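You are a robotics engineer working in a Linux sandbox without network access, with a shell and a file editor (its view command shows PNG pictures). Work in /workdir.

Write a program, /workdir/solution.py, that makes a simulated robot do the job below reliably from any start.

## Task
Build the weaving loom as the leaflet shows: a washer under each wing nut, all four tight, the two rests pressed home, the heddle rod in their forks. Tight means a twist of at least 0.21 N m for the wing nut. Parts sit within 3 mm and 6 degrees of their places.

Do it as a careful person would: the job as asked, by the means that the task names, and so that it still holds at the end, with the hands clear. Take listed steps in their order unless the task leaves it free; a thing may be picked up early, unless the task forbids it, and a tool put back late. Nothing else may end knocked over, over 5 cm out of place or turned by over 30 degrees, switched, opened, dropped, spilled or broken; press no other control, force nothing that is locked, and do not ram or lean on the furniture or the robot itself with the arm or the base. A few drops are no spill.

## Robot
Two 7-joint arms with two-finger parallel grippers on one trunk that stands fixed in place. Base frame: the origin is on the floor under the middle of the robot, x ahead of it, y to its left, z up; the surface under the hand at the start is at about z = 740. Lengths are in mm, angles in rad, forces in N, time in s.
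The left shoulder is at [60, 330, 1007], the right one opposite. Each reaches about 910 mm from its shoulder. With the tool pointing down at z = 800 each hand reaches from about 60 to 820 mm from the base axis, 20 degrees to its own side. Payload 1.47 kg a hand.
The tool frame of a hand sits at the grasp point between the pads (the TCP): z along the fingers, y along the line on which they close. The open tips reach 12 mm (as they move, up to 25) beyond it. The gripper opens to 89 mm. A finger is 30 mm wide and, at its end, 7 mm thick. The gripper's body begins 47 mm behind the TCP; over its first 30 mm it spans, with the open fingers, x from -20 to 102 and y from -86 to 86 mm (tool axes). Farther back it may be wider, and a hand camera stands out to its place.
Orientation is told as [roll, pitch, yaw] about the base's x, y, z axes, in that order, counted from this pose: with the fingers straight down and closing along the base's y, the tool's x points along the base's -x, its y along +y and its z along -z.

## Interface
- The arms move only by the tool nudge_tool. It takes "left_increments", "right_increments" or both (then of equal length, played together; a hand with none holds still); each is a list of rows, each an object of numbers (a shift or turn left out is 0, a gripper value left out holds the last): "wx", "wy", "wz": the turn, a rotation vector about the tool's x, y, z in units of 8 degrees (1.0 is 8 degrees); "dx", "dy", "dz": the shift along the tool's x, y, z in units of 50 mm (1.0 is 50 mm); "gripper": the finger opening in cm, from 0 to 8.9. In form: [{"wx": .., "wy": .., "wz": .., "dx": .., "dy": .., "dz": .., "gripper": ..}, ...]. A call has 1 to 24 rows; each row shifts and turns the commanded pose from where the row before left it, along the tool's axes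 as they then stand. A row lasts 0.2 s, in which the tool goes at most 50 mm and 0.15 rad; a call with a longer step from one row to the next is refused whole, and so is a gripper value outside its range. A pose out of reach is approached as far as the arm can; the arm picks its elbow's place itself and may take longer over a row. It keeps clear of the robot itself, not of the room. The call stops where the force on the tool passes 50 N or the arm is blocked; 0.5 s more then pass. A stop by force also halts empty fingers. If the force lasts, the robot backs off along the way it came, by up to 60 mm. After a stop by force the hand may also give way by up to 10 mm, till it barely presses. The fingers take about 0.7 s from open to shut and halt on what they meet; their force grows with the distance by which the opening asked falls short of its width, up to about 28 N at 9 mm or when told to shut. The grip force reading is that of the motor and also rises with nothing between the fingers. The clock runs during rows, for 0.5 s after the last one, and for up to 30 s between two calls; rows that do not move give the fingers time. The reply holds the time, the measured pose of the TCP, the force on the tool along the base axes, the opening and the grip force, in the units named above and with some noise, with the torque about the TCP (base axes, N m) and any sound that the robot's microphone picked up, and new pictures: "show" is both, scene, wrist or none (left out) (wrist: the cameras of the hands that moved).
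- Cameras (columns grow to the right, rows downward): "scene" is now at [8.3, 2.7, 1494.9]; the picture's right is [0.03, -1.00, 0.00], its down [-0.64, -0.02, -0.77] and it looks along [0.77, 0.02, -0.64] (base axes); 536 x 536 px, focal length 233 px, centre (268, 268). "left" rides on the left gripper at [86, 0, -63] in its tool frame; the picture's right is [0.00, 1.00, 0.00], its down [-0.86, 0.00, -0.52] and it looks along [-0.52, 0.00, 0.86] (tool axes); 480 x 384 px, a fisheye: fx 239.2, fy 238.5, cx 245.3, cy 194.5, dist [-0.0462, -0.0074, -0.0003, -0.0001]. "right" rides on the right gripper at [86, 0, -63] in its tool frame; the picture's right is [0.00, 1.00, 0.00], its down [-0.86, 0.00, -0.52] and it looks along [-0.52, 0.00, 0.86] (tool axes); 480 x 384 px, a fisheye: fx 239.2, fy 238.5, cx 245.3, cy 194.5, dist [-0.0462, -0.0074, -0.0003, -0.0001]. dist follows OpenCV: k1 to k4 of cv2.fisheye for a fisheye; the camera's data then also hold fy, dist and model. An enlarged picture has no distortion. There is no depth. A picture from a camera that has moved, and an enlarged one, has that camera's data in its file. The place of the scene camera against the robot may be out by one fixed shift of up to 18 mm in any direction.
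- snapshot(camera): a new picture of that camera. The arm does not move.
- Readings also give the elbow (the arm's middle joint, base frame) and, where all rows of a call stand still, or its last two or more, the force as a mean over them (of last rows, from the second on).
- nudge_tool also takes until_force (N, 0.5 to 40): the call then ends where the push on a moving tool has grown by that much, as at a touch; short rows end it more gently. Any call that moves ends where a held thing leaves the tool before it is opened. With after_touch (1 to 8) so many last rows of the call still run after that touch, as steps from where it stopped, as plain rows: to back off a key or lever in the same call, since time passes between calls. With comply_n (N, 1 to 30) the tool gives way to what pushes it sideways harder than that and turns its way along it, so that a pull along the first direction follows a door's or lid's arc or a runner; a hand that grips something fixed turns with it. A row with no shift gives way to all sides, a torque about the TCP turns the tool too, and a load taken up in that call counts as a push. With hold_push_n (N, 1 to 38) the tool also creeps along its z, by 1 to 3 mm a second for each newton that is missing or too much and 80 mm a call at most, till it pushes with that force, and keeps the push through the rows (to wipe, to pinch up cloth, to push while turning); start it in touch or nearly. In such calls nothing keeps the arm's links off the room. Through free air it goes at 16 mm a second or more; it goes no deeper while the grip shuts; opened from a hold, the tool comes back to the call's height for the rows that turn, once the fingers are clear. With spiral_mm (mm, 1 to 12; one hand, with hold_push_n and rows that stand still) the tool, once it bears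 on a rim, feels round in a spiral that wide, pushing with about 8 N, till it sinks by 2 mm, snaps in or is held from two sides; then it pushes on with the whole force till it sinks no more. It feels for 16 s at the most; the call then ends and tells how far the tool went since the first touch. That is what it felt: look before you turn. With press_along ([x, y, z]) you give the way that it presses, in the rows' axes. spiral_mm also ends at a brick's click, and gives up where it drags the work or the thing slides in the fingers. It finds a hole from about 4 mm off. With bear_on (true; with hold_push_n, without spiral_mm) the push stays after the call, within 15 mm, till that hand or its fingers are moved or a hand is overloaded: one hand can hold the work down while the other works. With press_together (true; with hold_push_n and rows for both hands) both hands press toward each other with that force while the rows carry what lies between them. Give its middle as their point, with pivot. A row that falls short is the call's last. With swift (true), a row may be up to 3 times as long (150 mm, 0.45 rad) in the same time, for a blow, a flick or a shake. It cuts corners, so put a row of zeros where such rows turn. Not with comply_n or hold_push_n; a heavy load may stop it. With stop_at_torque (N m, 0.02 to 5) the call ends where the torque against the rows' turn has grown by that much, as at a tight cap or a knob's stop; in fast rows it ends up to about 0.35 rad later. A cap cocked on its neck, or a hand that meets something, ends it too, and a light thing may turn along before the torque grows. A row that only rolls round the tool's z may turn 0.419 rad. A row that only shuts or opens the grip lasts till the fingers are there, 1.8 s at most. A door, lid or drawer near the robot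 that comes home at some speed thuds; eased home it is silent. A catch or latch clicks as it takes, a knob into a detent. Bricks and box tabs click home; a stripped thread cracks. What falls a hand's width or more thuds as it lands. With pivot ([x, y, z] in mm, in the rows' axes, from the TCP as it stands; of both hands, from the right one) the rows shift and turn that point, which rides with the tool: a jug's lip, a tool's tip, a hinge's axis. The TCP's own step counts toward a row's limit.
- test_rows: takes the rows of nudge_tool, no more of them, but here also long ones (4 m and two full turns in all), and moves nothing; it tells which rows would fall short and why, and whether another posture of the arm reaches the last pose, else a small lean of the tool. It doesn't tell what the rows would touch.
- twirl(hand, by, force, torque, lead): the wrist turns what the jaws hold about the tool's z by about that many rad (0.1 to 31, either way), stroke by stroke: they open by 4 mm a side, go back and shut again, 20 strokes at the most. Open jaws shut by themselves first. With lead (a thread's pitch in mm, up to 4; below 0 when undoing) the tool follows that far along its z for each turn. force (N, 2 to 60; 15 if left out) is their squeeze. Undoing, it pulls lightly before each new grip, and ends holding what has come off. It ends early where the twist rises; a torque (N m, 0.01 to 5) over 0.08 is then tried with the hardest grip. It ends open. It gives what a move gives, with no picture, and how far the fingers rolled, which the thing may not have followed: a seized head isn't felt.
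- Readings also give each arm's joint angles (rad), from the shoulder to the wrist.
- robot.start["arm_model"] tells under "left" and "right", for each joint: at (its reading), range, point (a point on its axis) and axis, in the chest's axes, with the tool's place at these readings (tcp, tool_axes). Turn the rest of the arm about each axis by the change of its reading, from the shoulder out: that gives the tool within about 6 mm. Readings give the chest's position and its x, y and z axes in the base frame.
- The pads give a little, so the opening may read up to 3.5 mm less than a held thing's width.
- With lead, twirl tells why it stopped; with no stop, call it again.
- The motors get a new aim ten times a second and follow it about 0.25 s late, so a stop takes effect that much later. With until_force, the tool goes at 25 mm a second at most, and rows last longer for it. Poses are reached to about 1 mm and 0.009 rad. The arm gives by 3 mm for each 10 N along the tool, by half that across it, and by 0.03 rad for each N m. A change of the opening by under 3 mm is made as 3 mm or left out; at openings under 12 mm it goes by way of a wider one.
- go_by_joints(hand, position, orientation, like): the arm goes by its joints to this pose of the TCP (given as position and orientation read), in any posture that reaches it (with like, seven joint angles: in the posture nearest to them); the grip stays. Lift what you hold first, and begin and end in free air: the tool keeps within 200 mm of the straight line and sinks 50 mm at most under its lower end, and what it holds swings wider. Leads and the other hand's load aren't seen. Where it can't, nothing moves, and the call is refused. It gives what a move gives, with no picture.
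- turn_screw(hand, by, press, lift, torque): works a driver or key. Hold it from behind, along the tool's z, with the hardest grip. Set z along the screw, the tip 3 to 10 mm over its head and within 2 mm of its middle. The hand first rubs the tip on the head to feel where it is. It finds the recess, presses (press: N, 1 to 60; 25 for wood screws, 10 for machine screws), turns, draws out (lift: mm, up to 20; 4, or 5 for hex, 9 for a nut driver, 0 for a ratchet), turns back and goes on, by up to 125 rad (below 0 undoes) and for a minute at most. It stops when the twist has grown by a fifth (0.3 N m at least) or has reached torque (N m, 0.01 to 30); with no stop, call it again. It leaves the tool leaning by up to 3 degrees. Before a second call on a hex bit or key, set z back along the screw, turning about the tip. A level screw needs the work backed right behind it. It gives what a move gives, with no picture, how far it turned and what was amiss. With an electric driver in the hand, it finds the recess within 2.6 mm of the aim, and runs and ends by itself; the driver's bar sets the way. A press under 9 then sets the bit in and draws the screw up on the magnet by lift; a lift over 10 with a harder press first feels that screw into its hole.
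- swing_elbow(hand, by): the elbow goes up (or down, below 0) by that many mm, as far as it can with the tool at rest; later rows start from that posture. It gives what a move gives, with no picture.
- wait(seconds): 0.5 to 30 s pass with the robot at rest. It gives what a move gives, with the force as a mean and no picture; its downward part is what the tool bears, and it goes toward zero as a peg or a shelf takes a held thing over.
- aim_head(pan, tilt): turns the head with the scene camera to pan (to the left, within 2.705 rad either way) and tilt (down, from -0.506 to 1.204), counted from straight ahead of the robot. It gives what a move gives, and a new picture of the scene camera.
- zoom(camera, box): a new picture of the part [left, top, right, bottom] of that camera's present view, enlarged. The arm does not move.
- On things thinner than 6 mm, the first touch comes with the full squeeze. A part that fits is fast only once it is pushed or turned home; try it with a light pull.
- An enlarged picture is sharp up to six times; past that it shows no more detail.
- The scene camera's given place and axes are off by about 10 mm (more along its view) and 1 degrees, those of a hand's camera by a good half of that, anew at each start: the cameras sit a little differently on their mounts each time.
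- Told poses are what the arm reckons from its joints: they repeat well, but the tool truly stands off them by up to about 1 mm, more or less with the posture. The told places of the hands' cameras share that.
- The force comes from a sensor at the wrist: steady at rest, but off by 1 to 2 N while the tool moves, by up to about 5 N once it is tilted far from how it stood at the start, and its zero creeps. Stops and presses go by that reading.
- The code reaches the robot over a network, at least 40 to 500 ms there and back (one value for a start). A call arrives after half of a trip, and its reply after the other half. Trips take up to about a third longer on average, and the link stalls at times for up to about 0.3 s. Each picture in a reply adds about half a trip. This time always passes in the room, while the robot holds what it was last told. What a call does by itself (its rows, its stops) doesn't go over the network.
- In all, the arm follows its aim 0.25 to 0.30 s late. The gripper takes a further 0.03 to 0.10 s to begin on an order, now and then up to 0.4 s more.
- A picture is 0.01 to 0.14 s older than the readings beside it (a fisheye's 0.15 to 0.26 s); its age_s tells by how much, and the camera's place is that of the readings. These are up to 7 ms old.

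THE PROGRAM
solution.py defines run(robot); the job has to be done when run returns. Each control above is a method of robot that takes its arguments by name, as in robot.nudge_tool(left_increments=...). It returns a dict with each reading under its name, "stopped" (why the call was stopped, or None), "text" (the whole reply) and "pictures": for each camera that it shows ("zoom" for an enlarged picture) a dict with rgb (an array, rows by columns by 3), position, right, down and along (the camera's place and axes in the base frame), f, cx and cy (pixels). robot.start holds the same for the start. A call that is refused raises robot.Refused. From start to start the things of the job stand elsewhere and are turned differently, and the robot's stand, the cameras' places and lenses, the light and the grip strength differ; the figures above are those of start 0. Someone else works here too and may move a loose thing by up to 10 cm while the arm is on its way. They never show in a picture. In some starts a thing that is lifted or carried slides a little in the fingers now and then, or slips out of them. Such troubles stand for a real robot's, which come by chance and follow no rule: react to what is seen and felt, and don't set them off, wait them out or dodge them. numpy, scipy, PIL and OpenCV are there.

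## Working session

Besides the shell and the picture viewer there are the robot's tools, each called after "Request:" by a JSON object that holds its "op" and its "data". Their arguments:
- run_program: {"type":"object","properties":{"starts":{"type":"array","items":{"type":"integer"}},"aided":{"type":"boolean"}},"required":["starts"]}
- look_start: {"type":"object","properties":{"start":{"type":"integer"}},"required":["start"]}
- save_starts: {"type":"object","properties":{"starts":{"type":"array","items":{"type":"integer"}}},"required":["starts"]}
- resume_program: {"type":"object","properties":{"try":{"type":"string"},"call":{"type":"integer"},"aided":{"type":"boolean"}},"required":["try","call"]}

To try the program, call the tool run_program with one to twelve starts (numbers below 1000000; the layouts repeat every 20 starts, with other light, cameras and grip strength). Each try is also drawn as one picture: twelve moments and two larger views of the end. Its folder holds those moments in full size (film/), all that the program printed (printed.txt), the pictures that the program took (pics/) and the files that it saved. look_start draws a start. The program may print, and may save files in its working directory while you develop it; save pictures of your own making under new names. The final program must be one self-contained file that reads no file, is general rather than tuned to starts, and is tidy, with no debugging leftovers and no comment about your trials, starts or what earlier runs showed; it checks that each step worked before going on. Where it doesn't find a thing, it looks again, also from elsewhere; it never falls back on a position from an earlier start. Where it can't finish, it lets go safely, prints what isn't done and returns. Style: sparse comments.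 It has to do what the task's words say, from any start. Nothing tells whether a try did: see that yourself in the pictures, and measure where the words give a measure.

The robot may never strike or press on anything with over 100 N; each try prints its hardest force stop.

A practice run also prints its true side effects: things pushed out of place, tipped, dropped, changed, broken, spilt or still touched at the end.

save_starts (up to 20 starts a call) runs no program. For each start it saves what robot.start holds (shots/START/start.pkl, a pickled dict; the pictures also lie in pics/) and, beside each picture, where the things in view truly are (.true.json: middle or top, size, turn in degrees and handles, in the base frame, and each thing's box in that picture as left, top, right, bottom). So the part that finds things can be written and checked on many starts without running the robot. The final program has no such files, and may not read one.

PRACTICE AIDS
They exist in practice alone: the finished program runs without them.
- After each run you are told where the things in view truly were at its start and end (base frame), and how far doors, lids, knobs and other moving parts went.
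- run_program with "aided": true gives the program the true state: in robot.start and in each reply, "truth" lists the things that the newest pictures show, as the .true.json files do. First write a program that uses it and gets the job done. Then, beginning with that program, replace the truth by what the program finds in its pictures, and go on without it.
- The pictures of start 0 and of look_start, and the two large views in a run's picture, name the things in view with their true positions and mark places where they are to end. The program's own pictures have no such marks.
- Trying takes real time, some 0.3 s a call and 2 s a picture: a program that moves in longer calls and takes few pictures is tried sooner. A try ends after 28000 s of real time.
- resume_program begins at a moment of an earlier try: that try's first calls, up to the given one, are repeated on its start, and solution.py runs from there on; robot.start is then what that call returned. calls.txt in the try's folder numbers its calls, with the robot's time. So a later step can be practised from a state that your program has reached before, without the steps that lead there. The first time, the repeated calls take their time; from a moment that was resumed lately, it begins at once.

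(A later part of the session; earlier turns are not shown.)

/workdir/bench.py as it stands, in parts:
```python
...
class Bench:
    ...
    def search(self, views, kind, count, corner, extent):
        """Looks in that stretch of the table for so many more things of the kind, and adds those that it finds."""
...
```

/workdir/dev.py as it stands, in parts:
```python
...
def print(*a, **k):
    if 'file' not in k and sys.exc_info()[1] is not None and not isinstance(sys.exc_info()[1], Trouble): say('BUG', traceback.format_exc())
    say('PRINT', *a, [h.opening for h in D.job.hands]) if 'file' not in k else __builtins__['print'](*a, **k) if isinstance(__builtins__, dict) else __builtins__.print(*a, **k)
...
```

```bash
cd /workdir && cat dev.py | head -120; sed -n 80,140p prog.py; cat mk.sh final.py
```

```text
import pickle, os, time, traceback, functools, sys, io
np.set_printoptions(precision=2, suppress=True, linewidth=200)
_LOG = open('dev.log', 'w')
_PKL = open('log.pkl', 'wb')
class D: real = 15500; limit = 3900; verbose = False; met = fitmet = best = 0; truth = []; job = None; calls = 0; views = 0; depth = 0; t0 = time.time()
def now(): return D.job.state['time_s'] if D.job else 0
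def say(*a):
    print(f'{now():6.1f} #{D.calls}' + ' ' * D.depth, *a, file=_LOG, flush=True)
import re as _re
START = int(_re.search(r'start(\d+)', os.getcwd()).group(1)) if _re.search(r'start(\d+)', os.getcwd()) else -1
def six(T):
    return np.r_[T[:3,3], Rot.from_matrix(T[:3,:3]).as_rotvec()*100]
def pose_text(T):
    return f'{T[:3,3].round(1)} yaw {np.degrees(np.arctan2(T[1,0],T[0,0])):.1f} tilt {np.degrees(np.arccos(np.clip(T[2,2],-1,1))):.1f}'
def brief(a):
    if isinstance(a, Thing): return f'<{a.kind.name} {pose_text(a.T)}>'
    if isinstance(a, (Hand, Kind)): return a.name
    if isinstance(a, Carry):
        e = a.goal @ inv(a.grasp); lean = lambda T: np.degrees(np.arcsin(T[2,0])).round()
        return f'<{a.thing.middle.round()} {a.hand.name} c{a.cost:.1f} w{a.grip.width:.0f}+{a.opening-a.grip.width:.0f} p{lean(a.tool):.0f}/r{np.degrees(np.arcsin(a.tool[2,1])):.0f}->p{lean(e):.0f} {a.goal[:3,3].round()}>'
    if isinstance(a, np.ndarray): return str(a[:3,3].round(1)) if a.shape == (4,4) else str(a.round(2).tolist()) if a.size < 10 else '..'
    if isinstance(a, tuple): return '(' + ' '.join(map(brief, a)) + ')'
    if isinstance(a, (list, View, dict)): return '..'
    if isinstance(a, float): return f'{a:.2f}'
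    return str(a) if not hasattr(a, '__dict__') else ''
def rep(h, tag=''):
    say(tag, h.pose[:3,3], 'aim', (h.aim-h.pose)[:3,3].round(1), 'w', h.opening, 'F', h.reading('wrist_force'), 'M', h.reading('ft_torque')[2], 'J7', h.joints[6])
def trace(cls, name, after=None, quiet=False):
    f = getattr(cls, name)
    @functools.wraps(f)
    def g(self, *a, **k):
        if not quiet: say(name, *map(brief, a)); D.depth += 1
        t = time.process_time()
        try: r = f(self, *a, **k)
        finally: D.depth -= not quiet
        if after: after(self, r, *a, **k)
        elif quiet: say(name, *map(brief, a), '->', brief(r), f'{time.process_time()-t:.1f}s')
        return r
    setattr(cls, name, g)
def world():
    return [(t.kind.name, t.T.copy(), t.built and (t.slot, t.offset, t.fast)) for t in D.job.bench.things] if D.job and D.job.bench else []
def _zoomed(h, v, *a):
    v.id = D.views; D.views += 1
    pickle.dump(dict(tag='view', id=v.id, hand=h.name, jpg=cv2.imencode('.png', v.rgb)[1], T=v.T, told=v.told, f=v.f, c=v.c, k=v.k, cast=v.cast, tool=v.tool, opening=h.opening, time=now(), world=world()), _PKL); _PKL.flush()
def keep_world(tag):
    pickle.dump(dict(tag='world', why=tag, id=D.views, world=world(), fix={h.name:(h.fix,h.cast,h.mount) for h in D.job.hands}), _PKL); _PKL.flush()
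trace(Hand, 'zoom', _zoomed, True)
def _called(h, r, control, **k):
    extra = [l for l in h.state['text'].split('\n') if not _re.match(r'(time_s|left_|right_|chest|head pan|\w+ joints allow|stopped in)', l) and l.strip() and not _re.search(r'stops so far|^hardest', l)]
    if r or extra: say('  !', control, r, '|', ' '.join(extra)[:260], 'q', h.joints.round(1).tolist() if 'lean' in str(r) or 'block' in str(r) else '')
    if 'hold_push_n' in k and (r or 'stop_at_torque' not in k) or D.verbose: rep(h, '   ' + ' '.join(f'{a}={b}' for a, b in k.items() if 'incr' not in a))
trace(Hand, 'call', _called, True)
trace(Loom, 'caught', lambda s, r, h: say('caught', r, h.felt, h.in_air), True)
trace(Loom, 'grip_anew', lambda s, r, h, p: say('regrip', r, (h.pose[:3,3]-p).round(1), h.opening) if r or D.verbose or np.abs(h.pose[:3,3]-p).max() > 1.2 else None, True)
_wring0 = Hand.wring
def _wring(h, push, rolls):
    notes, p = [], h.pose
    def told():
        for r in rolls:
            notes.append(f'{h.borne.round(2).tolist()} +{r:.2f}'); yield r
        notes.append(str(h.borne.round(2).tolist()))
    try: return _wring0(h, push, told())
    finally: say('wring', h.name[0], p[:3,3].round(), *notes, 'end', h.borne[:3].round(1), (h.pose-p)[:3,3].round(1))
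Hand.wring = _wring
_rub0 = Hand.rub
def _rub(h, push, by):
    p, notes, m = h.pose, [], h.move
    def move(*a, **k):
        r = m(*a, **k); notes.append(str(h.borne[:3].round(1).tolist()) + f'z{h.pose[2,3]-p[2,3]:.1f}'); return r
    h.move = move
    try: return _rub0(h, push, by)
    finally: del h.move; say('rub', h.name[0], p[:3,3].round(1), by.round(1), *notes, 'went', (h.pose-p)[:3,3].round(1))
Hand.rub = _rub
_flat0 = Loom.find_flat
def _flat(s, h, t):
    before = t.T.copy(); B = s.bench.board.copy()
    try: return _flat0(s, h, t)
    finally:
        d = t.T[:3, 0]; edge = s.bench.solid(t.middle - 2.5 * UP + np.arange(0, 300, 0.1)[:, None] * d, [t]).argmin() / 10
        say('flat', f'v{D.views-1}', t.middle.round(1), 'd', (t.T - before)[:3, 3].round(1), 'edge', edge, 'board', (s.bench.board - B)[:2, 3].round(1), f'met {D.met:.2f}'); keep_world('flat')
Loom.find_flat = _flat
_locate0 = Loom.locate
def _locate(s, views):
    before = s.layout()
    try: _locate0(s, views)
    finally: say('locate', f'v{D.views-len(views)}', ((s.layout() - before) * [1, 1, 57.3, 1]).round(1))
Loom.locate = _locate
for n in ('slide_rail','loosen_nuts','survey','study','clasp','put','put_aside','put_back','push','make_room','edge_out','slide'):
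    if hasattr(Loom, n): trace(Loom, n)
trace(Planner, 'first_carry', None, True)
trace(Loom, 'audit', lambda s, r: say('audit', [brief(t) for t in r], 'built', len(s.built()), (apply(inv(s.site), s.stud_tops()) - CORNERS)[2:, :2].round(1).tolist() if s.mounted(rail, 0) and s.mounted(rail, 1) else ''), True)
trace(Loom, 'lower', lambda s, r, h, g, *a, **k: say('lower', f'{r:.2f}', 'miss', (h.pose-g)[:2,3], 'F', h.reading('wrist_force'), 'w', h.opening), True)
trace(Hand, 'grip', lambda h, r, o: say('grip', round(o,1), h.opening) if h.opening > o + 1.5 or o < 9 and h.opening < 5 else None, True)
def _fit(b, r, views, thing, *a, **k): D.met = r[1]; D.best = max(D.best, r[1])
trace(Bench, 'fit', _fit, True)
def _best(b, r, *a, **k): D.met = r[1]
trace(Bench, 'best_pose', _best, True); trace(Bench, 'held_pose', _best, True)
def wrap_measure(name):
    f = getattr(Loom, name)
    def g(self, hand, *a):
        thing = a[0] if a else hand.load
        before = thing.T.copy() if a else hand.grasp.copy(); v = D.views
        try: return f(self, hand, *a)
        finally:
            new = thing.T if a else hand.grasp
            say(name, f'v{v}', hand.name[0], brief(thing) if a else f'w {hand.opening} ' + pose_text(new), 'd', six(inv(before) @ new).round(1), f'met {D.met:.2f}'); keep_world(name)
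    setattr(Loom, name, g)
wrap_measure('inspect'); wrap_measure('regard')
def _studied(s, r, thing):
    keep_world('study'); say('  ', f'v{D.views-2}', f'met {D.met:.2f}', *[brief(t) for t in s.bench.all(thing.kind) if np.linalg.norm(t.middle - thing.middle) < 2 * thing.kind.radius])
trace(Loom, 'study', _studied, True)
def _refit(self, views, point, *a):
    before = self.site
    try: return _refit0(self, views, point, *a)
    finally: say('refit', f'v{D.views-len(views)}', (apply(self.site @ inv(before), point) - point).round(1), f'{np.degrees(yaw_of(self.site @ inv(before))):.1f} met {D.fitmet:.2f}'); keep_world('refit')
_refit0 = Loom.refit; Loom.refit = _refit
def print(*a, **k):
    if 'file' not in k and sys.exc_info()[1] is not None and not isinstance(sys.exc_info()[1], Trouble): say('BUG', traceback.format_exc())
    say('PRINT', *a, [h.opening for h in D.job.hands]) if 'file' not in k else __builtins__['print'](*a, **k) if isinstance(__builtins__, dict) else __builtins__.print(*a, **k)
def _stock(s, r, views):
    k = 11 if START == 266 else (START - 950) % 12 if START > 0 else int(os.environ['W'])
    D.limit = 640 if START > 0 else 2000; real = 'Fake' not in str(getattr(robot, 'robot', robot))
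    j = Loom(robot); j.begin(); rng = np.random.default_rng(max(START, 0) + getattr(D, 'n', 0))
    for where in PLANS[k]:
        if real and now() > 430: break
        if where == 'frame': build_until(j, 4); out = 'ok'
        elif where == 'way':
            place = j.site @ frame(p=[HOLE_X, 0, RAIL_H + 3]) @ QUARTER
            carry = j.fetch(rest, either_way(place)); hand = carry.hand; tool = nearer_way(place, carry.goal) @ inv(hand.grasp)
            j.go(hand, hand.above(tool, 55)); say('THERE', hand.joints.round(2)); j.put_back(hand); out = 'ok'
        elif where == 'shear':
            near = j.mounted(rail, 1); T = near.T
            j.slide(near, frame(p=T[:3, 3] + [-38, 2, 0]) @ frame(rz(-0.33)) @ frame(p=-T[:3, 3]))
            if real: near.T = T; j.survey()
            else: j.lay_out(*(j.layout()[:2] - [19, 0]), -0.33, -62)
            build_until(j, 4); out = str((j.layout() * [1, 1, 57.3, 1]).round(1))
        else:
            recover(j, lambda: drop(j, spot(j, 'edge' if where == 'R' else where, rng)))
            if where in ('inside', 'beam', 'rail') and real: j.survey()
            out = to_stud(j) if j.built() else recover(j, lambda: to_strip(j, where == 'R'))
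        say('RESULT', where, out); sys.stdout.write(f'{where} {out} at {now():.0f}; ')

_call1 = Hand.call
def _call(h, control, **k):
    try: return _call1(h, control, **k)
    except Refusal as e: say('REFUSAL', control, str(e)[:200], h.joints.round(2), np.round(k.get('like', 0), 2)); raise
Hand.call = _call
#!/bin/bash
./build.sh geom.py parts.py see.py bench.py hand.py plan.py work.py job.py dev.py ${1:-prog.py} && python3 -m py_compile solution.py && (python3 -m pyflakes solution.py 2>/dev/null | grep -v 'redefinition\|imported but' | head)
import re
HEAD = '''"""Builds the weaving loom: rails, beams, washers, wing nuts, rests and heddle rod, in the leaflet's order.

Parts are found by their colours and measured by fitting their edges in enlarged pictures of the hand cameras.
Lengths are in mm and angles in rad; a pose is a 4 x 4 matrix in the base frame.
"""
from collections import Counter, namedtuple
from copy import copy
from functools import lru_cache
from itertools import chain, islice, product

import cv2
import numpy as np
from numpy.lib.stride_tricks import sliding_window_view
from scipy.spatial import ConvexHull, cKDTree
from scipy.spatial.transform import Rotation as Rot
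'''
TITLES = dict(geom='Geometry and edge fitting', parts='The hand, the board and the parts', see='Finding things by colour', bench='The bench',
              hand='Arms and hands', plan='Planning grips and strokes', work='Handling things', job='The job')
out = HEAD
for name, title in TITLES.items():
    body = re.sub(r'(?m)^(from \S+ import .*|import .*)\n', '', open(name + '.py').read()).strip('\n')
    out += f'\n\n# {title}\n\n{body}\n'
open('solution.py', 'w').write(out)
```

```bash
cd /workdir && sed -n 120,200p dev.py; for d in runs/0{2[3-9],3}*; do if [ -f $d/dev.log ]; then n=$(grep -c 'TRUTH' $d/dev.log); m=$(grep -c 'wring' $d/dev.log); [ $m -gt 0 ] && echo -n "$(basename $d):$n/$m "; fi; done
```

```text
def _stock(s, r, views):
    keep_world('stock'); say('stock', 'board', six(s.bench.board), *[six(h.fix) for h in s.hands])
    for t in s.bench.things[1:]:
        if t.kind is not washer or len(s.bench.all(washer)) < 4: say('   ', brief(t), t.built)
trace(Loom, 'take_stock', _stock, True)
def _gauged(s, r, views, kind, slot):
    if r is None and not s.mounted(kind, slot) and D.best < 0.35: return
    say('gauge', f'v{views[0].id}', kind.name, slot, f'met {D.best:.2f}', None if r is None else (r - s.place(kind, slot))[:3, 3].round(1)); keep_world('gauge')
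_gauge0 = Loom.gauge
def _gauge(s, *a):
    D.best = 0; r = _gauge0(s, *a); _gauged(s, r, *a); return r
Loom.gauge = _gauge
def _step(name):
    f = getattr(Loom, name)
    def g(s, *a):
        if D.depth_step == 0: say('STEP', name, *map(brief, a), f'r{time.time()-D.t0:.0f}')
        D.depth_step += 1
        try: r = f(s, *a)
        finally: D.depth_step -= 1
        if D.depth_step == 0:
            save(D.calls)
            if name in ('start_nut', 'screw_on', 'press_rest', 'put_rest', 'put_rod') and D.truth: truth(s.busy[0], 'nut|rail|beam|rest|rod', 300)
        return r
    setattr(Loom, name, g)
D.depth_step = 0
for n in ('begin','lay_rail','check','square','lay_beam','put_washer','start_nut','screw_on','put_rest','press_rest','put_rod'): _step(n)
_fitf = fit
def fit(*a, **k):
    r = _fitf(*a, **k); D.fitmet = r[1]; return r
class Counting:
    def __init__(self, robot): self.__dict__['robot'] = robot
    def __getattr__(self, n):
        a = getattr(self.robot, n)
        if n in ('start', 'Refused'): return a
        def g(**k):
            D.calls += 1
            if now() > D.limit or time.time() - D.t0 > D.real: raise RuntimeError('dev time limit')
            r = a(**k)
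            if r.get('truth'): D.truth = r['truth']
            return r
        return g
def truth(h, word, within=150):
    ts = D.truth if isinstance(D.truth, list) else D.truth.get('things', [])
    say('   TRUTH', *[f"{t['name'].split()[-1]} {t['centre']} y{t['yaw']} t{t['tilt']};" for t in ts if _re.search(word, t['name']) and np.linalg.norm(h.pose[:2, 3] - t['centre'][:2]) < (25 if 'nut' in t['name'] else within)])
def save(tag):
    j = D.job; path = os.path.abspath(f'state_{tag}.pkl')
    pickle.dump(dict(calls=D.calls, things=[(t.kind.name, t.T, t.built, t.studied, t.slot, t.offset, t.fast) for t in j.bench.things], snug=[t.snug for t in j.bench.things],
        hands=[dict(mount=h.mount, fix=h.fix, cast=h.cast, aim=h.aim, grasp=h.grasp, load=j.bench.things.index(h.load) if h.load else None, lens=h.lens.__dict__) for h in j.hands],
        busy=[h.name for h in j.busy], state={k: v for k, v in j.state.items() if k != 'pictures'}, extra={k: v for k, v in j.__dict__.items() if k not in ('robot','state','hands','busy','bench','planner','carry') and not callable(v)}), open(path, 'wb'))
def restore(robot, path):
    d = pickle.load(open(path, 'rb')); j = Loom.__new__(Loom); j.__dict__.update(d['extra']); j.robot = robot; j.carry = None
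    j.state = d['state']; j.state.update({k: v for k, v in robot.start.items() if k != 'pictures'})
    kinds = {k.name: k for k in (rail, beam, rod, washer, nut, rest, holders)}
    j.bench = Bench.__new__(Bench); j.bench.things = []; j.bench.brink = 599.
    for k, T, b, s, slot, offset, fast in d['things']:
        t = Thing(kinds[k], T, b); t.offset, t.fast = offset, fast; t.studied = s; t.slot = slot; j.bench.things.append(t)
    for t, s in zip(j.bench.things, d.get('snug', ())): t.snug = s
    j.bench.holders = j.bench.things[0]; j.hands = []
    for name, hd in zip(('left', 'right'), d['hands']):
        h = Hand.__new__(Hand); h.robot, h.state, h.name, h.side = robot, j.state, name, 1 if name == 'left' else -1
        h.arm = Arm(j.state['arm_model'][name], j.state['chest position']); h.__dict__.update(hd); h.rested = False; h.in_air, h.snaps = h.felt, 0; h.lens = View.__new__(View); h.lens.__dict__.update(hd['lens'])
        h.load = None if hd['load'] is None else j.bench.things[hd['load']]; j.hands.append(h)
    j.busy = [h for h in j.hands if h.name in d['busy']]; j.planner = Planner(j.bench, j.hands); D.calls = d['calls']; D.job = j
    return j
_run0 = run
_init0 = Loom.__init__
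def _init(s, robot): _init0(s, robot); D.job = s
Loom.__init__ = _init
def run(robot):
    try: main(Counting(robot))
    except Exception: say(traceback.format_exc()); sys.stdout.write('CRASH ' + traceback.format_exc().strip().split(chr(10))[-1][:150])
    say('END real', round(time.time() - D.t0), 'cpu', round(time.process_time()))
028_start240:0/4 028_start242:0/4 028_start243:0/6 028_start244:0/4 028_start247:0/4 028_start248:0/4 028_start251:0/5 028_start253:0/4 028_start256:0/4 028_start257:0/1 029_start263:0/4 029_start264:0/4 029_start266:0/4 029_start267:0/4 029_start268:0/4 029_start269:0/4 029_start271:0/4 029_start274:0/4 029_start277:0/6 
```

```bash
cd /workdir && for d in runs/028* runs/029*; do echo -n "$(basename $d) "; grep -E "STEP (start_nut|screw_on|square)|audit" $d/dev.log | python3 -c "
import sys,re
o=[]
for l in sys.stdin:
    if 'STEP' in l: o.append({'start_nut':'N','screw_on':'T','square':'SQ'}[l.split()[3]])
    else:
        m=re.search(r'built (\d+) (\[\[.*\]\])',l)
        if m: a=eval(m.group(2)); o.append(f'{m.group(1)}:{(a[0][1]+a[1][1])/2:.1f}')
print(*o)"; done; sed -n 150,216p hand.py
```

```text
028_start240 2:2.3 SQ 2:-2.0 3:-2.0 8:-0.6 N 8:-0.3 N N 9:-3.0 SQ 9:-1.8 SQ 9:-0.6 T 9:-0.6 N N N 10:-1.1 N N N N 12:0.2 14:-0.5 14:-0.8 15:-1.3
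028_start242 2:0.4 8:0.7 N N 9:-2.4 SQ 9:-0.3 T 9:-0.4 N N N N N N 12:0.1 15:0.5
028_start243 2:1.2 7:-1.0 7:-0.3 7:-0.2 7:-1.1 7:-0.6 8:-3.6 SQ 8:-0.3 N N 9:-5.3 SQ 9:-2.8 SQ 9:-2.0 T 9:-2.4 N N N N N 11:-2.4 SQ 10:-3.1 SQ 10:0.6 10:0.6 10:0.4 10:0.4 10:0.5
028_start244 2:-0.1 8:-0.1 N N 8:-0.0 N 8:0.5 N 9:-0.5 T 9:-0.6 N 9:-1.0 N N N N N 11:-0.4 N N 12:-0.7 12:-0.9
028_start247 2:0.2 3:1.1 3:0.3 4:0.7 4:0.6 5:0.8 6:1.3 6:0.7 6:1.1 6:1.4 8:0.0 N N 9:-2.5 SQ 9:-1.0 T 9:-1.0 N N 9:-0.7 N N N N 11:-1.5 N N 12:-1.4
028_start248 2:0.8 8:-0.0 N N 9:-5.9 SQ 9:-5.2 SQ 9:-2.8 SQ 9:-1.2 T 9:-2.3 N 9:-2.9 N N N N N N 12:-2.1
028_start251 2:1.7 8:0.5 N N 9:-4.3 SQ 9:-1.3 T 9:-2.3 N 9:-2.8 SQ 9:-0.6 9:-1.1 T 9:-1.2 N N N 10:-0.5 N 10:-0.2 N 10:0.1 N 10:0.3 N 10:0.1 N 10:-0.1 N N N
028_start253 2:1.7 SQ 2:-1.1 8:-0.3 N N 9:-3.1 SQ 9:-0.1 T 9:-0.9 N N 9:-0.8 N N N N N 12:0.8 13:1.2 15:-0.1
028_start256 2:0.1 8:0.3 N N 9:-2.8 SQ 9:-0.8 T 9:-2.2 N N N N N 11:-0.8 N 12:-2.0 12:-0.0 15:-1.1
028_start257 2:-0.2 8:-0.1 N N 9:-3.4 SQ 9:-1.8 T 9:-1.3 N N 9:-1.4 N 9:-1.0 N 9:-0.9 N 9:-1.4 N 9:-0.8 N 9:-1.1 N 9:-0.8 N 9:-1.2 N 9:-1.1 N 9:-1.7 N 9:-1.5
028_start910 
028_start915 
029_start261 2:-1.8 SQ 2:0.9 3:0.6 8:2.7 N N 9:-2.6 SQ 8:4.1 8:4.1 SQ 8:-1.4 8:-0.9 8:-0.9 8:-1.3 8:-1.0 8:-0.7 8:-0.9 8:-0.8 8:-0.6 8:-0.5 8:-1.3 8:-0.8 8:-1.4
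029_start263 2:0.9 8:1.6 N N 9:-3.2 SQ 9:2.9 SQ 9:-1.6 T 9:-2.6 N N N N N 11:-0.4 N N 12:-0.9 12:-0.6 15:-1.0
029_start264 2:1.2 3:-0.1 8:0.7 N N 9:-4.2 SQ 9:0.1 T 9:-1.0 N N N 10:2.1 N N N N 12:0.8 15:-0.3
029_start266 2:-1.0 8:0.4 N N 9:-4.6 SQ 9:1.2 T 9:0.1 N N 9:0.3 N N 10:1.6 N N N 12:1.0 12:0.9 12:1.1 12:0.9 12:1.2 12:0.8 12:1.2 12:1.6 12:1.2 12:1.4 12:1.1 12:0.9 12:1.0
029_start267 2:-0.6 8:1.4 N N 9:-6.6 SQ 9:0.6 T 9:-0.4 N N N 10:0.8 N N N N 12:0.8 15:0.5
029_start268 2:0.4 8:-0.4 N N 9:-2.4 SQ 9:1.0 T 9:0.2 N N N N N N 12:1.2 15:0.8
029_start269 2:-1.8 8:0.4 N N 9:-4.5 SQ 9:-0.0 T 9:-0.7 N N N N N N 12:-0.2 12:0.2 12:-0.1 12:-0.1 12:-0.1 12:0.0 12:0.3 12:0.6 12:-0.3 12:0.1 12:0.7 12:0.5 15:0.6
029_start271 2:-0.3 8:-0.5 N 8:0.2 N 8:-0.4 N N 9:-2.9 SQ 9:1.5 T 9:1.4 N N N N N N 12:0.5 15:2.1
029_start274 2:0.1 8:-1.1 N N 8:-0.7 N 9:-7.4 SQ 9:5.7 SQ 9:-0.5 T 9:0.1 N N N N N 11:1.4 N N 12:0.5 12:0.8 12:-0.2 15:0.4
029_start277 2:-1.1 4:-2.8 8:-2.9 N N 9:-5.8 SQ 9:-3.2 SQ 9:-1.0 T 9:-3.2 SQ 9:-0.9 9:1.7 T 9:0.7 N N 9:1.2 N 10:1.1 T N N N N 12:0.8 12:1.0 15:0.2
029_start278 2:0.1 8:0.3 N N 6:-68.7 SQ 6:-68.8 SQ 6:-69.2 SQ 6:-69.2 SQ 6:-68.9 SQ 6:-68.5 SQ 6:-68.9 SQ 6:-69.1 SQ 6:-68.2 SQ 6:-68.5 SQ 6:-68.3 SQ 6:-69.3 SQ 6:-68.9
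029_start935 
        spin = Rot.from_matrix(goal[:3, :3] @ start[:3, :3].T).as_rotvec()
        shift = goal[:3, 3] - start[:3, 3]
        n = int(np.ceil(max(np.linalg.norm(shift) / step, np.linalg.norm(spin) / 0.14, 1e-3)))
        return [frame(turn(spin * s) @ start[:3, :3], start[:3, 3] + shift * s) for s in np.arange(1, n + 1) / n]

    def follow(self, poses, pause=0, openings=None, **how):
        """Plays the poses, then that many still rows, with openings by row; tells why the hand stopped, if it did."""
        poses = poses + poses[-1:] * pause
        for first in range(0, len(poses), 24):
            rows = []
            for i, T in enumerate(poses[first:first + 24], first):
                d = inv(self.aim) @ T
                values = np.r_[d[:3, 3] / 50, Rot.from_matrix(d[:3, :3]).as_rotvec() / np.radians(8)].round(6)
                rows.append({k: float(v) for k, v in zip(('dx', 'dy', 'dz', 'wx', 'wy', 'wz'), values) if v})
                if i in (openings or {}):
                    rows[-1]['gripper'] = float(np.clip(openings[i], 0, 89)) / 10
                rows[-1] = rows[-1] or {'dz': 0.0}
                self.aim = T
            stopped = self.call('nudge_tool', **{f'{self.name}_increments': rows}, **how)
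            if stopped:
                return stopped
        self.rested = pause > 1
        return None

    def move(self, *goals, step=40.0, **how):
        poses = [self.aim]
        for goal in goals:
            poses += self.way(poses[-1], goal, step)
        return self.follow(poses[1:], **how)

    def shift(self, by, **how):
        return self.move(shifted(self.aim, by), **how)

    def rolled(self, angle, step=0.41, about=(0, 0, 0)):
        """The poses of a turn about the tool's own axis, or one beside it."""
        n, centre = int(np.ceil(abs(angle) / step + 1e-6)), frame(p=about)
        return [self.aim @ centre @ frame(rz(angle * s)) @ inv(centre) for s in np.arange(1, n + 1) / n]

    def wound(self, angle, step=0.41):
        return self.rolled(self.winding - angle, step)

    def settle(self, goal, within=0.35, lever=30.0):
        """Works off what the joints leave short of the pose."""
        for _ in range(4):
            off = goal[:3, :3] @ self.pose[:3, :3].T
            miss = goal[:3, 3] - self.pose[:3, 3]
            if max(np.linalg.norm(miss[:2]), abs(miss[2]) / 2, lever * angle_of(off)) < within:
                break
            self.move(frame(off @ self.aim[:3, :3], self.aim[:3, 3] + miss), pause=1)

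    @property
    def give(self):
        """How far the tool yields to each newton."""
        arm = (self.pose[:3, 3] - self.arm.shoulder) * [1, 1, 0] / 640
        return np.diag([0.3, 0.3, 0.72 * arm @ arm]) + 0.27 * (np.outer(arm, UP) + np.outer(UP, arm))

    def rub(self, push, by):
        """Presses straight down with that force while it shifts so far or till it is stopped, and then eases off."""
        strokes, sunk = int(np.linalg.norm(by) / 30) + 1, np.zeros(3)
        for stroke in [0] * 3 + [by / strokes] * strokes:
            shift = self.give @ UP * np.clip(self.borne[2] - push, -push, push)
            sunk += shift
            if self.move(shifted(self.aim, shift), shifted(self.aim, shift + stroke), step=5, pause=1, until_force=20):
                return
        self.shift(-sunk, step=3)
        self.aim = self.pose
```

```bash
cd /workdir && sed -n 452,468p runs/034_start285/calls.txt | cut -c1-420; echo; sed -n 485,500p runs/034_start298/calls.txt | cut -c1-420; grep -n -A14 "STEP square" runs/029_start261/dev.log | sed -n 16,34p | cut -c1-220
```

```text
452 753.2 s zoom
453 753.6 s zoom
454 755.9 s nudge_tool
455 757.1 s nudge_tool
456 758.4 s nudge_tool
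457 759.7 s nudge_tool
458 761.9 s nudge_tool
459 763.2 s nudge_tool
460 765.6 s go_by_joints
461 767.0 s nudge_tool
462 768.4 s nudge_tool
463 768.8 s zoom
464 771.3 s nudge_tool
465 771.6 s zoom
466 773.9 s nudge_tool
467 774.1 s zoom
468 776.7 s nudge_tool

485 766.6 s zoom
486 767.0 s zoom
487 769.5 s nudge_tool
488 771.5 s nudge_tool
489 772.7 s nudge_tool
490 773.8 s nudge_tool
491 775.0 s nudge_tool
492 777.0 s nudge_tool
493 779.2 s nudge_tool
494 780.4 s nudge_tool
495 783.4 s go_by_joints
496 784.8 s nudge_tool
497 786.2 s nudge_tool
498 786.5 s zoom
499 789.0 s nudge_tool
500 789.3 s zoom
--
202: 922.0 #525 STEP square r4090
203- 922.0 #525 slide_rail
204- 934.8 #532  inspect v151 r <rail [491.1 205.6 750. ] yaw 89.5 tilt 0.0> d [ 1.3 -0.3  0.3  0.  -0.1  0.4] met 0.90
205- 934.8 #532  clasp <[491. 206. 774.] right c0.2 w32+14 p-0/r-0->p-0 [491. 204. 750.]>
206- 943.4 #536   lower 0.28 miss [0.24 0.41] F [-0.3 -0.4  0.1] w 45.6
207- 944.8 #537   grip 23 32.1
208- 944.8 #539  regard v153 r w 32.1 [-0.1 -0.1 28.5] yaw 0.3 tilt 179.7 d [ 0.4  0.1 -0.2  0.1 -0.6 -0.2] met 1.00
209- 957.1 #546 STEP check r4301
210- 980.0 #560 refit v155 [ 1.9 -1.4  0. ] 1.2 met 0.88
211- 980.0 #560 gauge v155 washer 3 met 0.00 None
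212- 980.0 #560 gauge v155 washer 1 met 1.00 [-0.5 -0.4  0.2]
213- 980.0 #560 gauge v155 washer 2 met 1.00 [-0.6 -0.1  0.3]
214- 980.0 #560 gauge v155 wing nut 0 met 0.46 [ 0.  -0.1 -0.4]
215- 980.0 #560 audit ['<washer [490.5  89.7 785.4] yaw 0.0 tilt 0.0>'] built 8 [[-0.9, 4.1], [-1.2, 4.1]]
216- 980.0 #560 PRINT a washer is not in its place [88.8, 45.9]
--
237:1029.5 #597 STEP square r4462
238-1029.5 #597 slide_rail
```

```bash
cd /workdir && for d in runs/028* runs/029*; do grep -A6 "STEP square" $d/dev.log | grep "clasp" | sed "s/.*clasp/$(basename $d | cut -c10-)/" | cut -c1-90 | head -4; done
```

```text
240 <[535. 218. 774.] left c0.3 w32+14 p0/r-0->p-0 [535. 218. 750.]>
240 <[535. 214. 774.] left c0.3 w32+14 p0/r-0->p-0 [535. 215. 750.]>
240 <[534. 216. 774.] left c0.3 w32+14 p0/r-0->p-0 [535. 216. 749.]>
242 <[491. 205. 773.] left c0.3 w32+14 p0/r0->p0 [491. 205. 749.]>
243 <[537. 228. 773.] left c0.3 w32+14 p0/r-0->p-0 [538. 228. 749.]>
243 <[536. 231. 773.] left c0.3 w32+14 p0/r-0->p-0 [536. 232. 749.]>
243 <[535. 237. 773.] left c0.3 w32+14 p0/r-0->p-0 [535. 237. 749.]>
243 <[504. 244. 773.] left c0.4 w32+14 p0/r-0->p0 [504. 243. 749.]>
247 <[490. 200. 773.] right c0.2 w32+14 p0/r-0->p-0 [491. 200. 750.]>
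248 <[492.  50. 773.] left c0.2 w32+14 p0/r-0->p-0 [492.  50. 749.]>
248 <[492.  56. 773.] left c0.3 w32+14 p0/r-0->p-0 [492.  56. 749.]>
248 <[492.  61. 773.] left c0.2 w32+14 p0/r-0->p-0 [492.  61. 749.]>
251 <[527.  47. 773.] left c0.2 w32+14 p-0/r-0->p0 [527.  47. 750.]>
253 <[492. 202. 773.] left c0.3 w32+14 p0/r-0->p-0 [491. 202. 750.]>
253 <[491. 200. 774.] left c0.3 w32+14 p-0/r-0->p-0 [491. 201. 750.]>
256 <[488.  52. 773.] right c0.2 w32+14 p0/r-0->p-0 [489.  53. 750.]>
257 <[494.  98. 773.] left c0.3 w32+14 p-0/r0->p-0 [494.  99. 749.]>
261 <[492. 202. 774.] right c0.2 w32+14 p0/r-0->p-0 [492. 200. 750.]>
261 <[491. 206. 774.] right c0.2 w32+14 p-0/r-0->p-0 [491. 204. 750.]>
261 <[491. 209. 774.] right c0.2 w32+14 p-0/r-0->p-0 [491. 207. 750.]>
263 <[544. 239. 774.] left c0.3 w32+14 p0/r-0->p-0 [545. 239. 749.]>
263 <[545. 244. 773.] left c0.3 w32+14 p0/r-0->p-0 [545. 244. 749.]>
264 <[492. 196. 773.] right c0.2 w32+14 p0/r0->p-0 [491. 197. 749.]>
266 <[493.  98. 774.] left c0.3 w32+14 p0/r-0->p-0 [493.  97. 750.]>
267 <[492. 199. 772.] right c0.2 w32+14 p-0/r-0->p-0 [492. 199. 750.]>
268 <[491.  48. 773.] left c0.2 w32+14 p-0/r-0->p-0 [492.  48. 748.]>
269 <[527.  49. 773.] right c0.2 w32+14 p0/r-0->p-0 [527.  49. 749.]>
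271 <[535. 212. 773.] left c0.3 w32+14 p0/r-0->p-0 [535. 213. 749.]>
274 <[489.   1. 773.] left c0.2 w32+14 p0/r-0->p-0 [488.   0. 749.]>
274 <[489.  10. 773.] left c0.2 w32+14 p0/r0->p0 [488.   9. 749.]>
277 <[491.  92. 773.] left c0.3 w32+14 p0/r-0->p-0 [491.  92. 749.]>
277 <[490.  99. 773.] left c0.3 w32+14 p-0/r-0->p-0 [490.  99. 750.]>
```

```bash
cd /workdir && cat t_hw.py; cat devview.py | head -40; grep -n "class Shape" -A62 geom.py; grep -n "WASHER =" -A1 bak_r2/parts.py; grep -n "def ring_map" -A22 see.py
```

```text
from devview import *
import re, glob
top=WASHER.only
for run in sorted(glob.glob('runs/029_start2*'))[int(sys.argv[1])::2]:
    V,W=views_of(run); out=[]; L=open(run+'/dev.log').read().split('\n')
    for n,l in enumerate(L):
        m=re.search(r'regard v(\d+) (.) w 1[78]\.. ',l)
        if not m or 'refit' not in L[n-1]: continue
        i=int(m.group(1)); d=V[i]; v=getview(d); b=bench_of(d['world'])
        t=min(b.all(washer,False),key=lambda t:np.linalg.norm(t.middle-apply(v.tool,[0,0,22])))
        R=[]
        for only in (None,top):
            WASHER.only=only; T,met=b.held_pose([v],t,False); R.append((apply(inv(v.tool)@T,[0,0,.8]),met))
        first=re.search(r'lower (\S+)',L[n+1]); dd=R[1][0]-R[0][0]
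        out.append(f'[{R[0][0][0]:.1f} {R[0][0][1]:.1f} {R[0][0][2]:.1f} m{R[0][1]:.2f} d {dd[0]:.1f} {dd[1]:.1f} {dd[2]:.1f} m{R[1][1]:.2f} {"HIT" if first and float(first.group(1))>3 else ""}]')
    print(run[-3:],' '.join(out[:4]),flush=True)
from devfit import *
from plan import *
import sys
KINDS={k.name:k for k in (rail,beam,rod,washer,nut,rest,holders)}
def getview(d):
    d=dict(d); d['rgb']=cv2.imdecode(d['jpg'],1); return unkeep(d)
def views_of(run):
    L=load(run); return {d['id']:d for d in L if d['tag']=='view'},[d for d in L if d['tag']=='world']
def bench_of(world):
    b=Bench.__new__(Bench); b.brink=599.; b.things=[Thing(KINDS[k],T,bu) for k,T,bu in world]; b.holders=b.things[0]; return b
def show(run,ids,name='tmp/v.png',nc=3,size=420,overlay=True):
    V,W=views_of(run); ims=[]
    for i in ids:
        v=getview(V[i]); after=[w for w in W if w['id']>i]; world=after[0]['world'] if after else V[i]['world']
        b=bench_of(world)
        im=v.rgb.copy()
        if overlay:
            for t in b.things:
                if v.inside(v.project(t.points)).any() and apply(inv(v.T),t.points)[:,2].min()>5:
                    for q,o in zip(*edge_points(v.behind([u for u in b.things if u is not t and u.gap(t.middle)[0]<200]),t.kind.shape,t.T,7)[3:6:2]):
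                        cv2.circle(im,tuple(int(a) for a in q.round()),1,(255,0,0) if o else (0,255,0),-1)
        im=cv2.resize(im,(size,size*im.shape[0]//im.shape[1]),interpolation=cv2.INTER_AREA); cv2.putText(im,str(i),(4,18),0,0.6,(255,255,0),2); ims.append(im)
    tile(ims,nc,name)
if __name__=='__main__':
    show('runs/'+sys.argv[1],eval(sys.argv[2]),nc=int(sys.argv[3]) if len(sys.argv)>3 else 3,size=int(sys.argv[4]) if len(sys.argv)>4 else 420,overlay=len(sys.argv)<6)
92:class Shape:
93-    """A union of convex parts, with the rims of its holes as extra edges."""
94-
95-    def __init__(self, parts, rims=(), tint=None, only=None):
96-        self.tint, self.only = tint, only
97-        self.parts = [np.asarray(p, float) for p in parts]
98-        self.planes, edges, n1, n2, owner = [], [], [], [], []
99-        first = 0
100-        for k, p in enumerate(self.parts):
101-            hull = ConvexHull(p)
102-            eq = hull.equations
103-            self.planes.append(eq[np.unique(eq.round(5), axis=0, return_index=True)[1]])
104-            for f, (tri, near) in enumerate(zip(hull.simplices, hull.neighbors)):
105-                for c, g in enumerate(near):
106-                    if g > f and eq[f, :3] @ eq[g, :3] < 0.9999:
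107-                        edges.append(first + np.delete(tri, c))
108-                        n1.append(eq[f, :3]), n2.append(eq[g, :3]), owner.append(k)
109-            first += len(p)
110-        for pts, normal in rims:
111-            for i in range(len(pts)):
112-                edges.append([first + i, first + (i + 1) % len(pts)])
113-                n1.append(normal), n2.append(normal), owner.append(-1)
114-            first += len(pts)
115-        self.V = np.vstack(self.parts + [pts for pts, _ in rims])
116-        self.E, self.owner = np.array(edges), np.array(owner)
117-        self.n1, self.n2 = np.array(n1, float), np.array(n2, float)
118-        self.sharp = ((self.n1 * self.n2).sum(1) < 0.8) | (self.owner < 0)
119-        self.centres = np.array([p.mean(0) for p in self.parts] + [np.zeros(3)])
120-        self.radii = np.array([np.linalg.norm(p - p.mean(0), axis=1).max() for p in self.parts])
121-
122-    def blocks(self, eye, P, reach=1.0, grow=-0.03):
123-        """Which of the lines from eye to P, cut off at that share of their length, pass through it."""
124-        hit, towards = np.zeros(len(P), bool), self.centres[:-1] - eye
125-        close = (towards ** 2).sum(1) - (unit(P - eye) @ towards.T) ** 2 < (self.radii + 2 * abs(grow)) ** 2
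126-        for k in np.flatnonzero(close.any(0)):
127-            eq, rays = self.planes[k], close[:, k]
128-            start = eq[:, :3] @ eye + eq[:, 3] - grow
129-            rate = (P[rays] - eye) @ eq[:, :3].T
130-            t = -start / np.where(np.abs(rate) < 1e-9, 1e-9, rate)
131-            enter = np.where(rate < 0, t, 0).max(1)
132-            leave = np.where(rate >= 0, t, reach).min(1)
133-            hit[rays] |= enter < np.minimum(leave, reach)
134-        return hit
135-
136-    def surface(self, spacing):
137-        """Points on its sharp edges and over its faces."""
138-        rng, points = np.random.default_rng(0), [self.V]
139-        for a, b in self.V[self.E[self.sharp]]:
140-            points.append(np.linspace(a, b, int(np.linalg.norm(b - a) / spacing * 2) + 2))
141-        for part in self.parts:
142-            corners = part[ConvexHull(part).simplices]
143-            area = np.linalg.norm(np.cross(corners[:, 1] - corners[:, 0], corners[:, 2] - corners[:, 0]), axis=1) / 2
144-            faces = rng.choice(len(area), int(area.sum() / spacing ** 2), p=area / area.sum())
145-            points.append(np.einsum('ni,nij->nj', rng.dirichlet([1, 1, 1], len(faces)), corners[faces]))
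146-        return np.vstack(points)
147-
148-    def gap(self, P):
149-        """A lower bound on the distance of each point from it; below 0 inside."""
150-        return np.min([(P @ eq[:, :3].T + eq[:, 3]).max(1) for eq in self.planes], 0)
151-
152-
153-class View:
154-    """A picture with its camera; fix is the camera's true pose in its told frame."""
61:WASHER = Shape([lathe([(9.03, 0), (9.03, WASHER_H)], n=24)], [(ring(3.33, WASHER_H, n=24), UP)])
62-NUT = Shape([lathe([(7.2, 0), (6.05, 8)], n=28), prism(WING, 1.25), prism(WING * [-1, 1], 1.25)],
125:def ring_map(view, P):
126-    """How much the two rims of a grey washer stand out around each point of the map."""
127-    cell = P[1, 0, 0] - P[0, 0, 0]
128-    uv = view.project(P)
129-    shade = np.log(sample(view.smooth, uv) + 15)
130-    r = np.linalg.norm(grid(*[np.arange(-int(13 / cell), int(13 / cell) + 1) * cell] * 2, 0), axis=-1)
131-
132-    def step(a, b):
133-        return cv2.filter2D(shade, -1, np.float32(a / a.sum() - b / b.sum()))
134-
135-    outer, inner = step((r > 7) & (r < 8.6), (r > 9.6) & (r < 11.2)), step((r > 3.9) & (r < 5.5), r < 2.8)
136-    body = np.float32((r > 4.2) & (r < 8.2))
137-    mean = cv2.filter2D(shade, -1, body / body.sum())
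138-    mottle = np.sqrt(np.maximum(cv2.filter2D(shade ** 2, -1, body / body.sum()) - mean ** 2, 0).sum(-1))
139-    grey = 1 - ramp(mean[..., 0] - mean[..., 2] - np.sum(view.cast), 0.42, 0.6)
140-    return np.minimum(np.linalg.norm(outer, axis=-1), np.linalg.norm(inner, axis=-1)) / (mottle + 0.05) * grey * view.inside(uv, 20)
```

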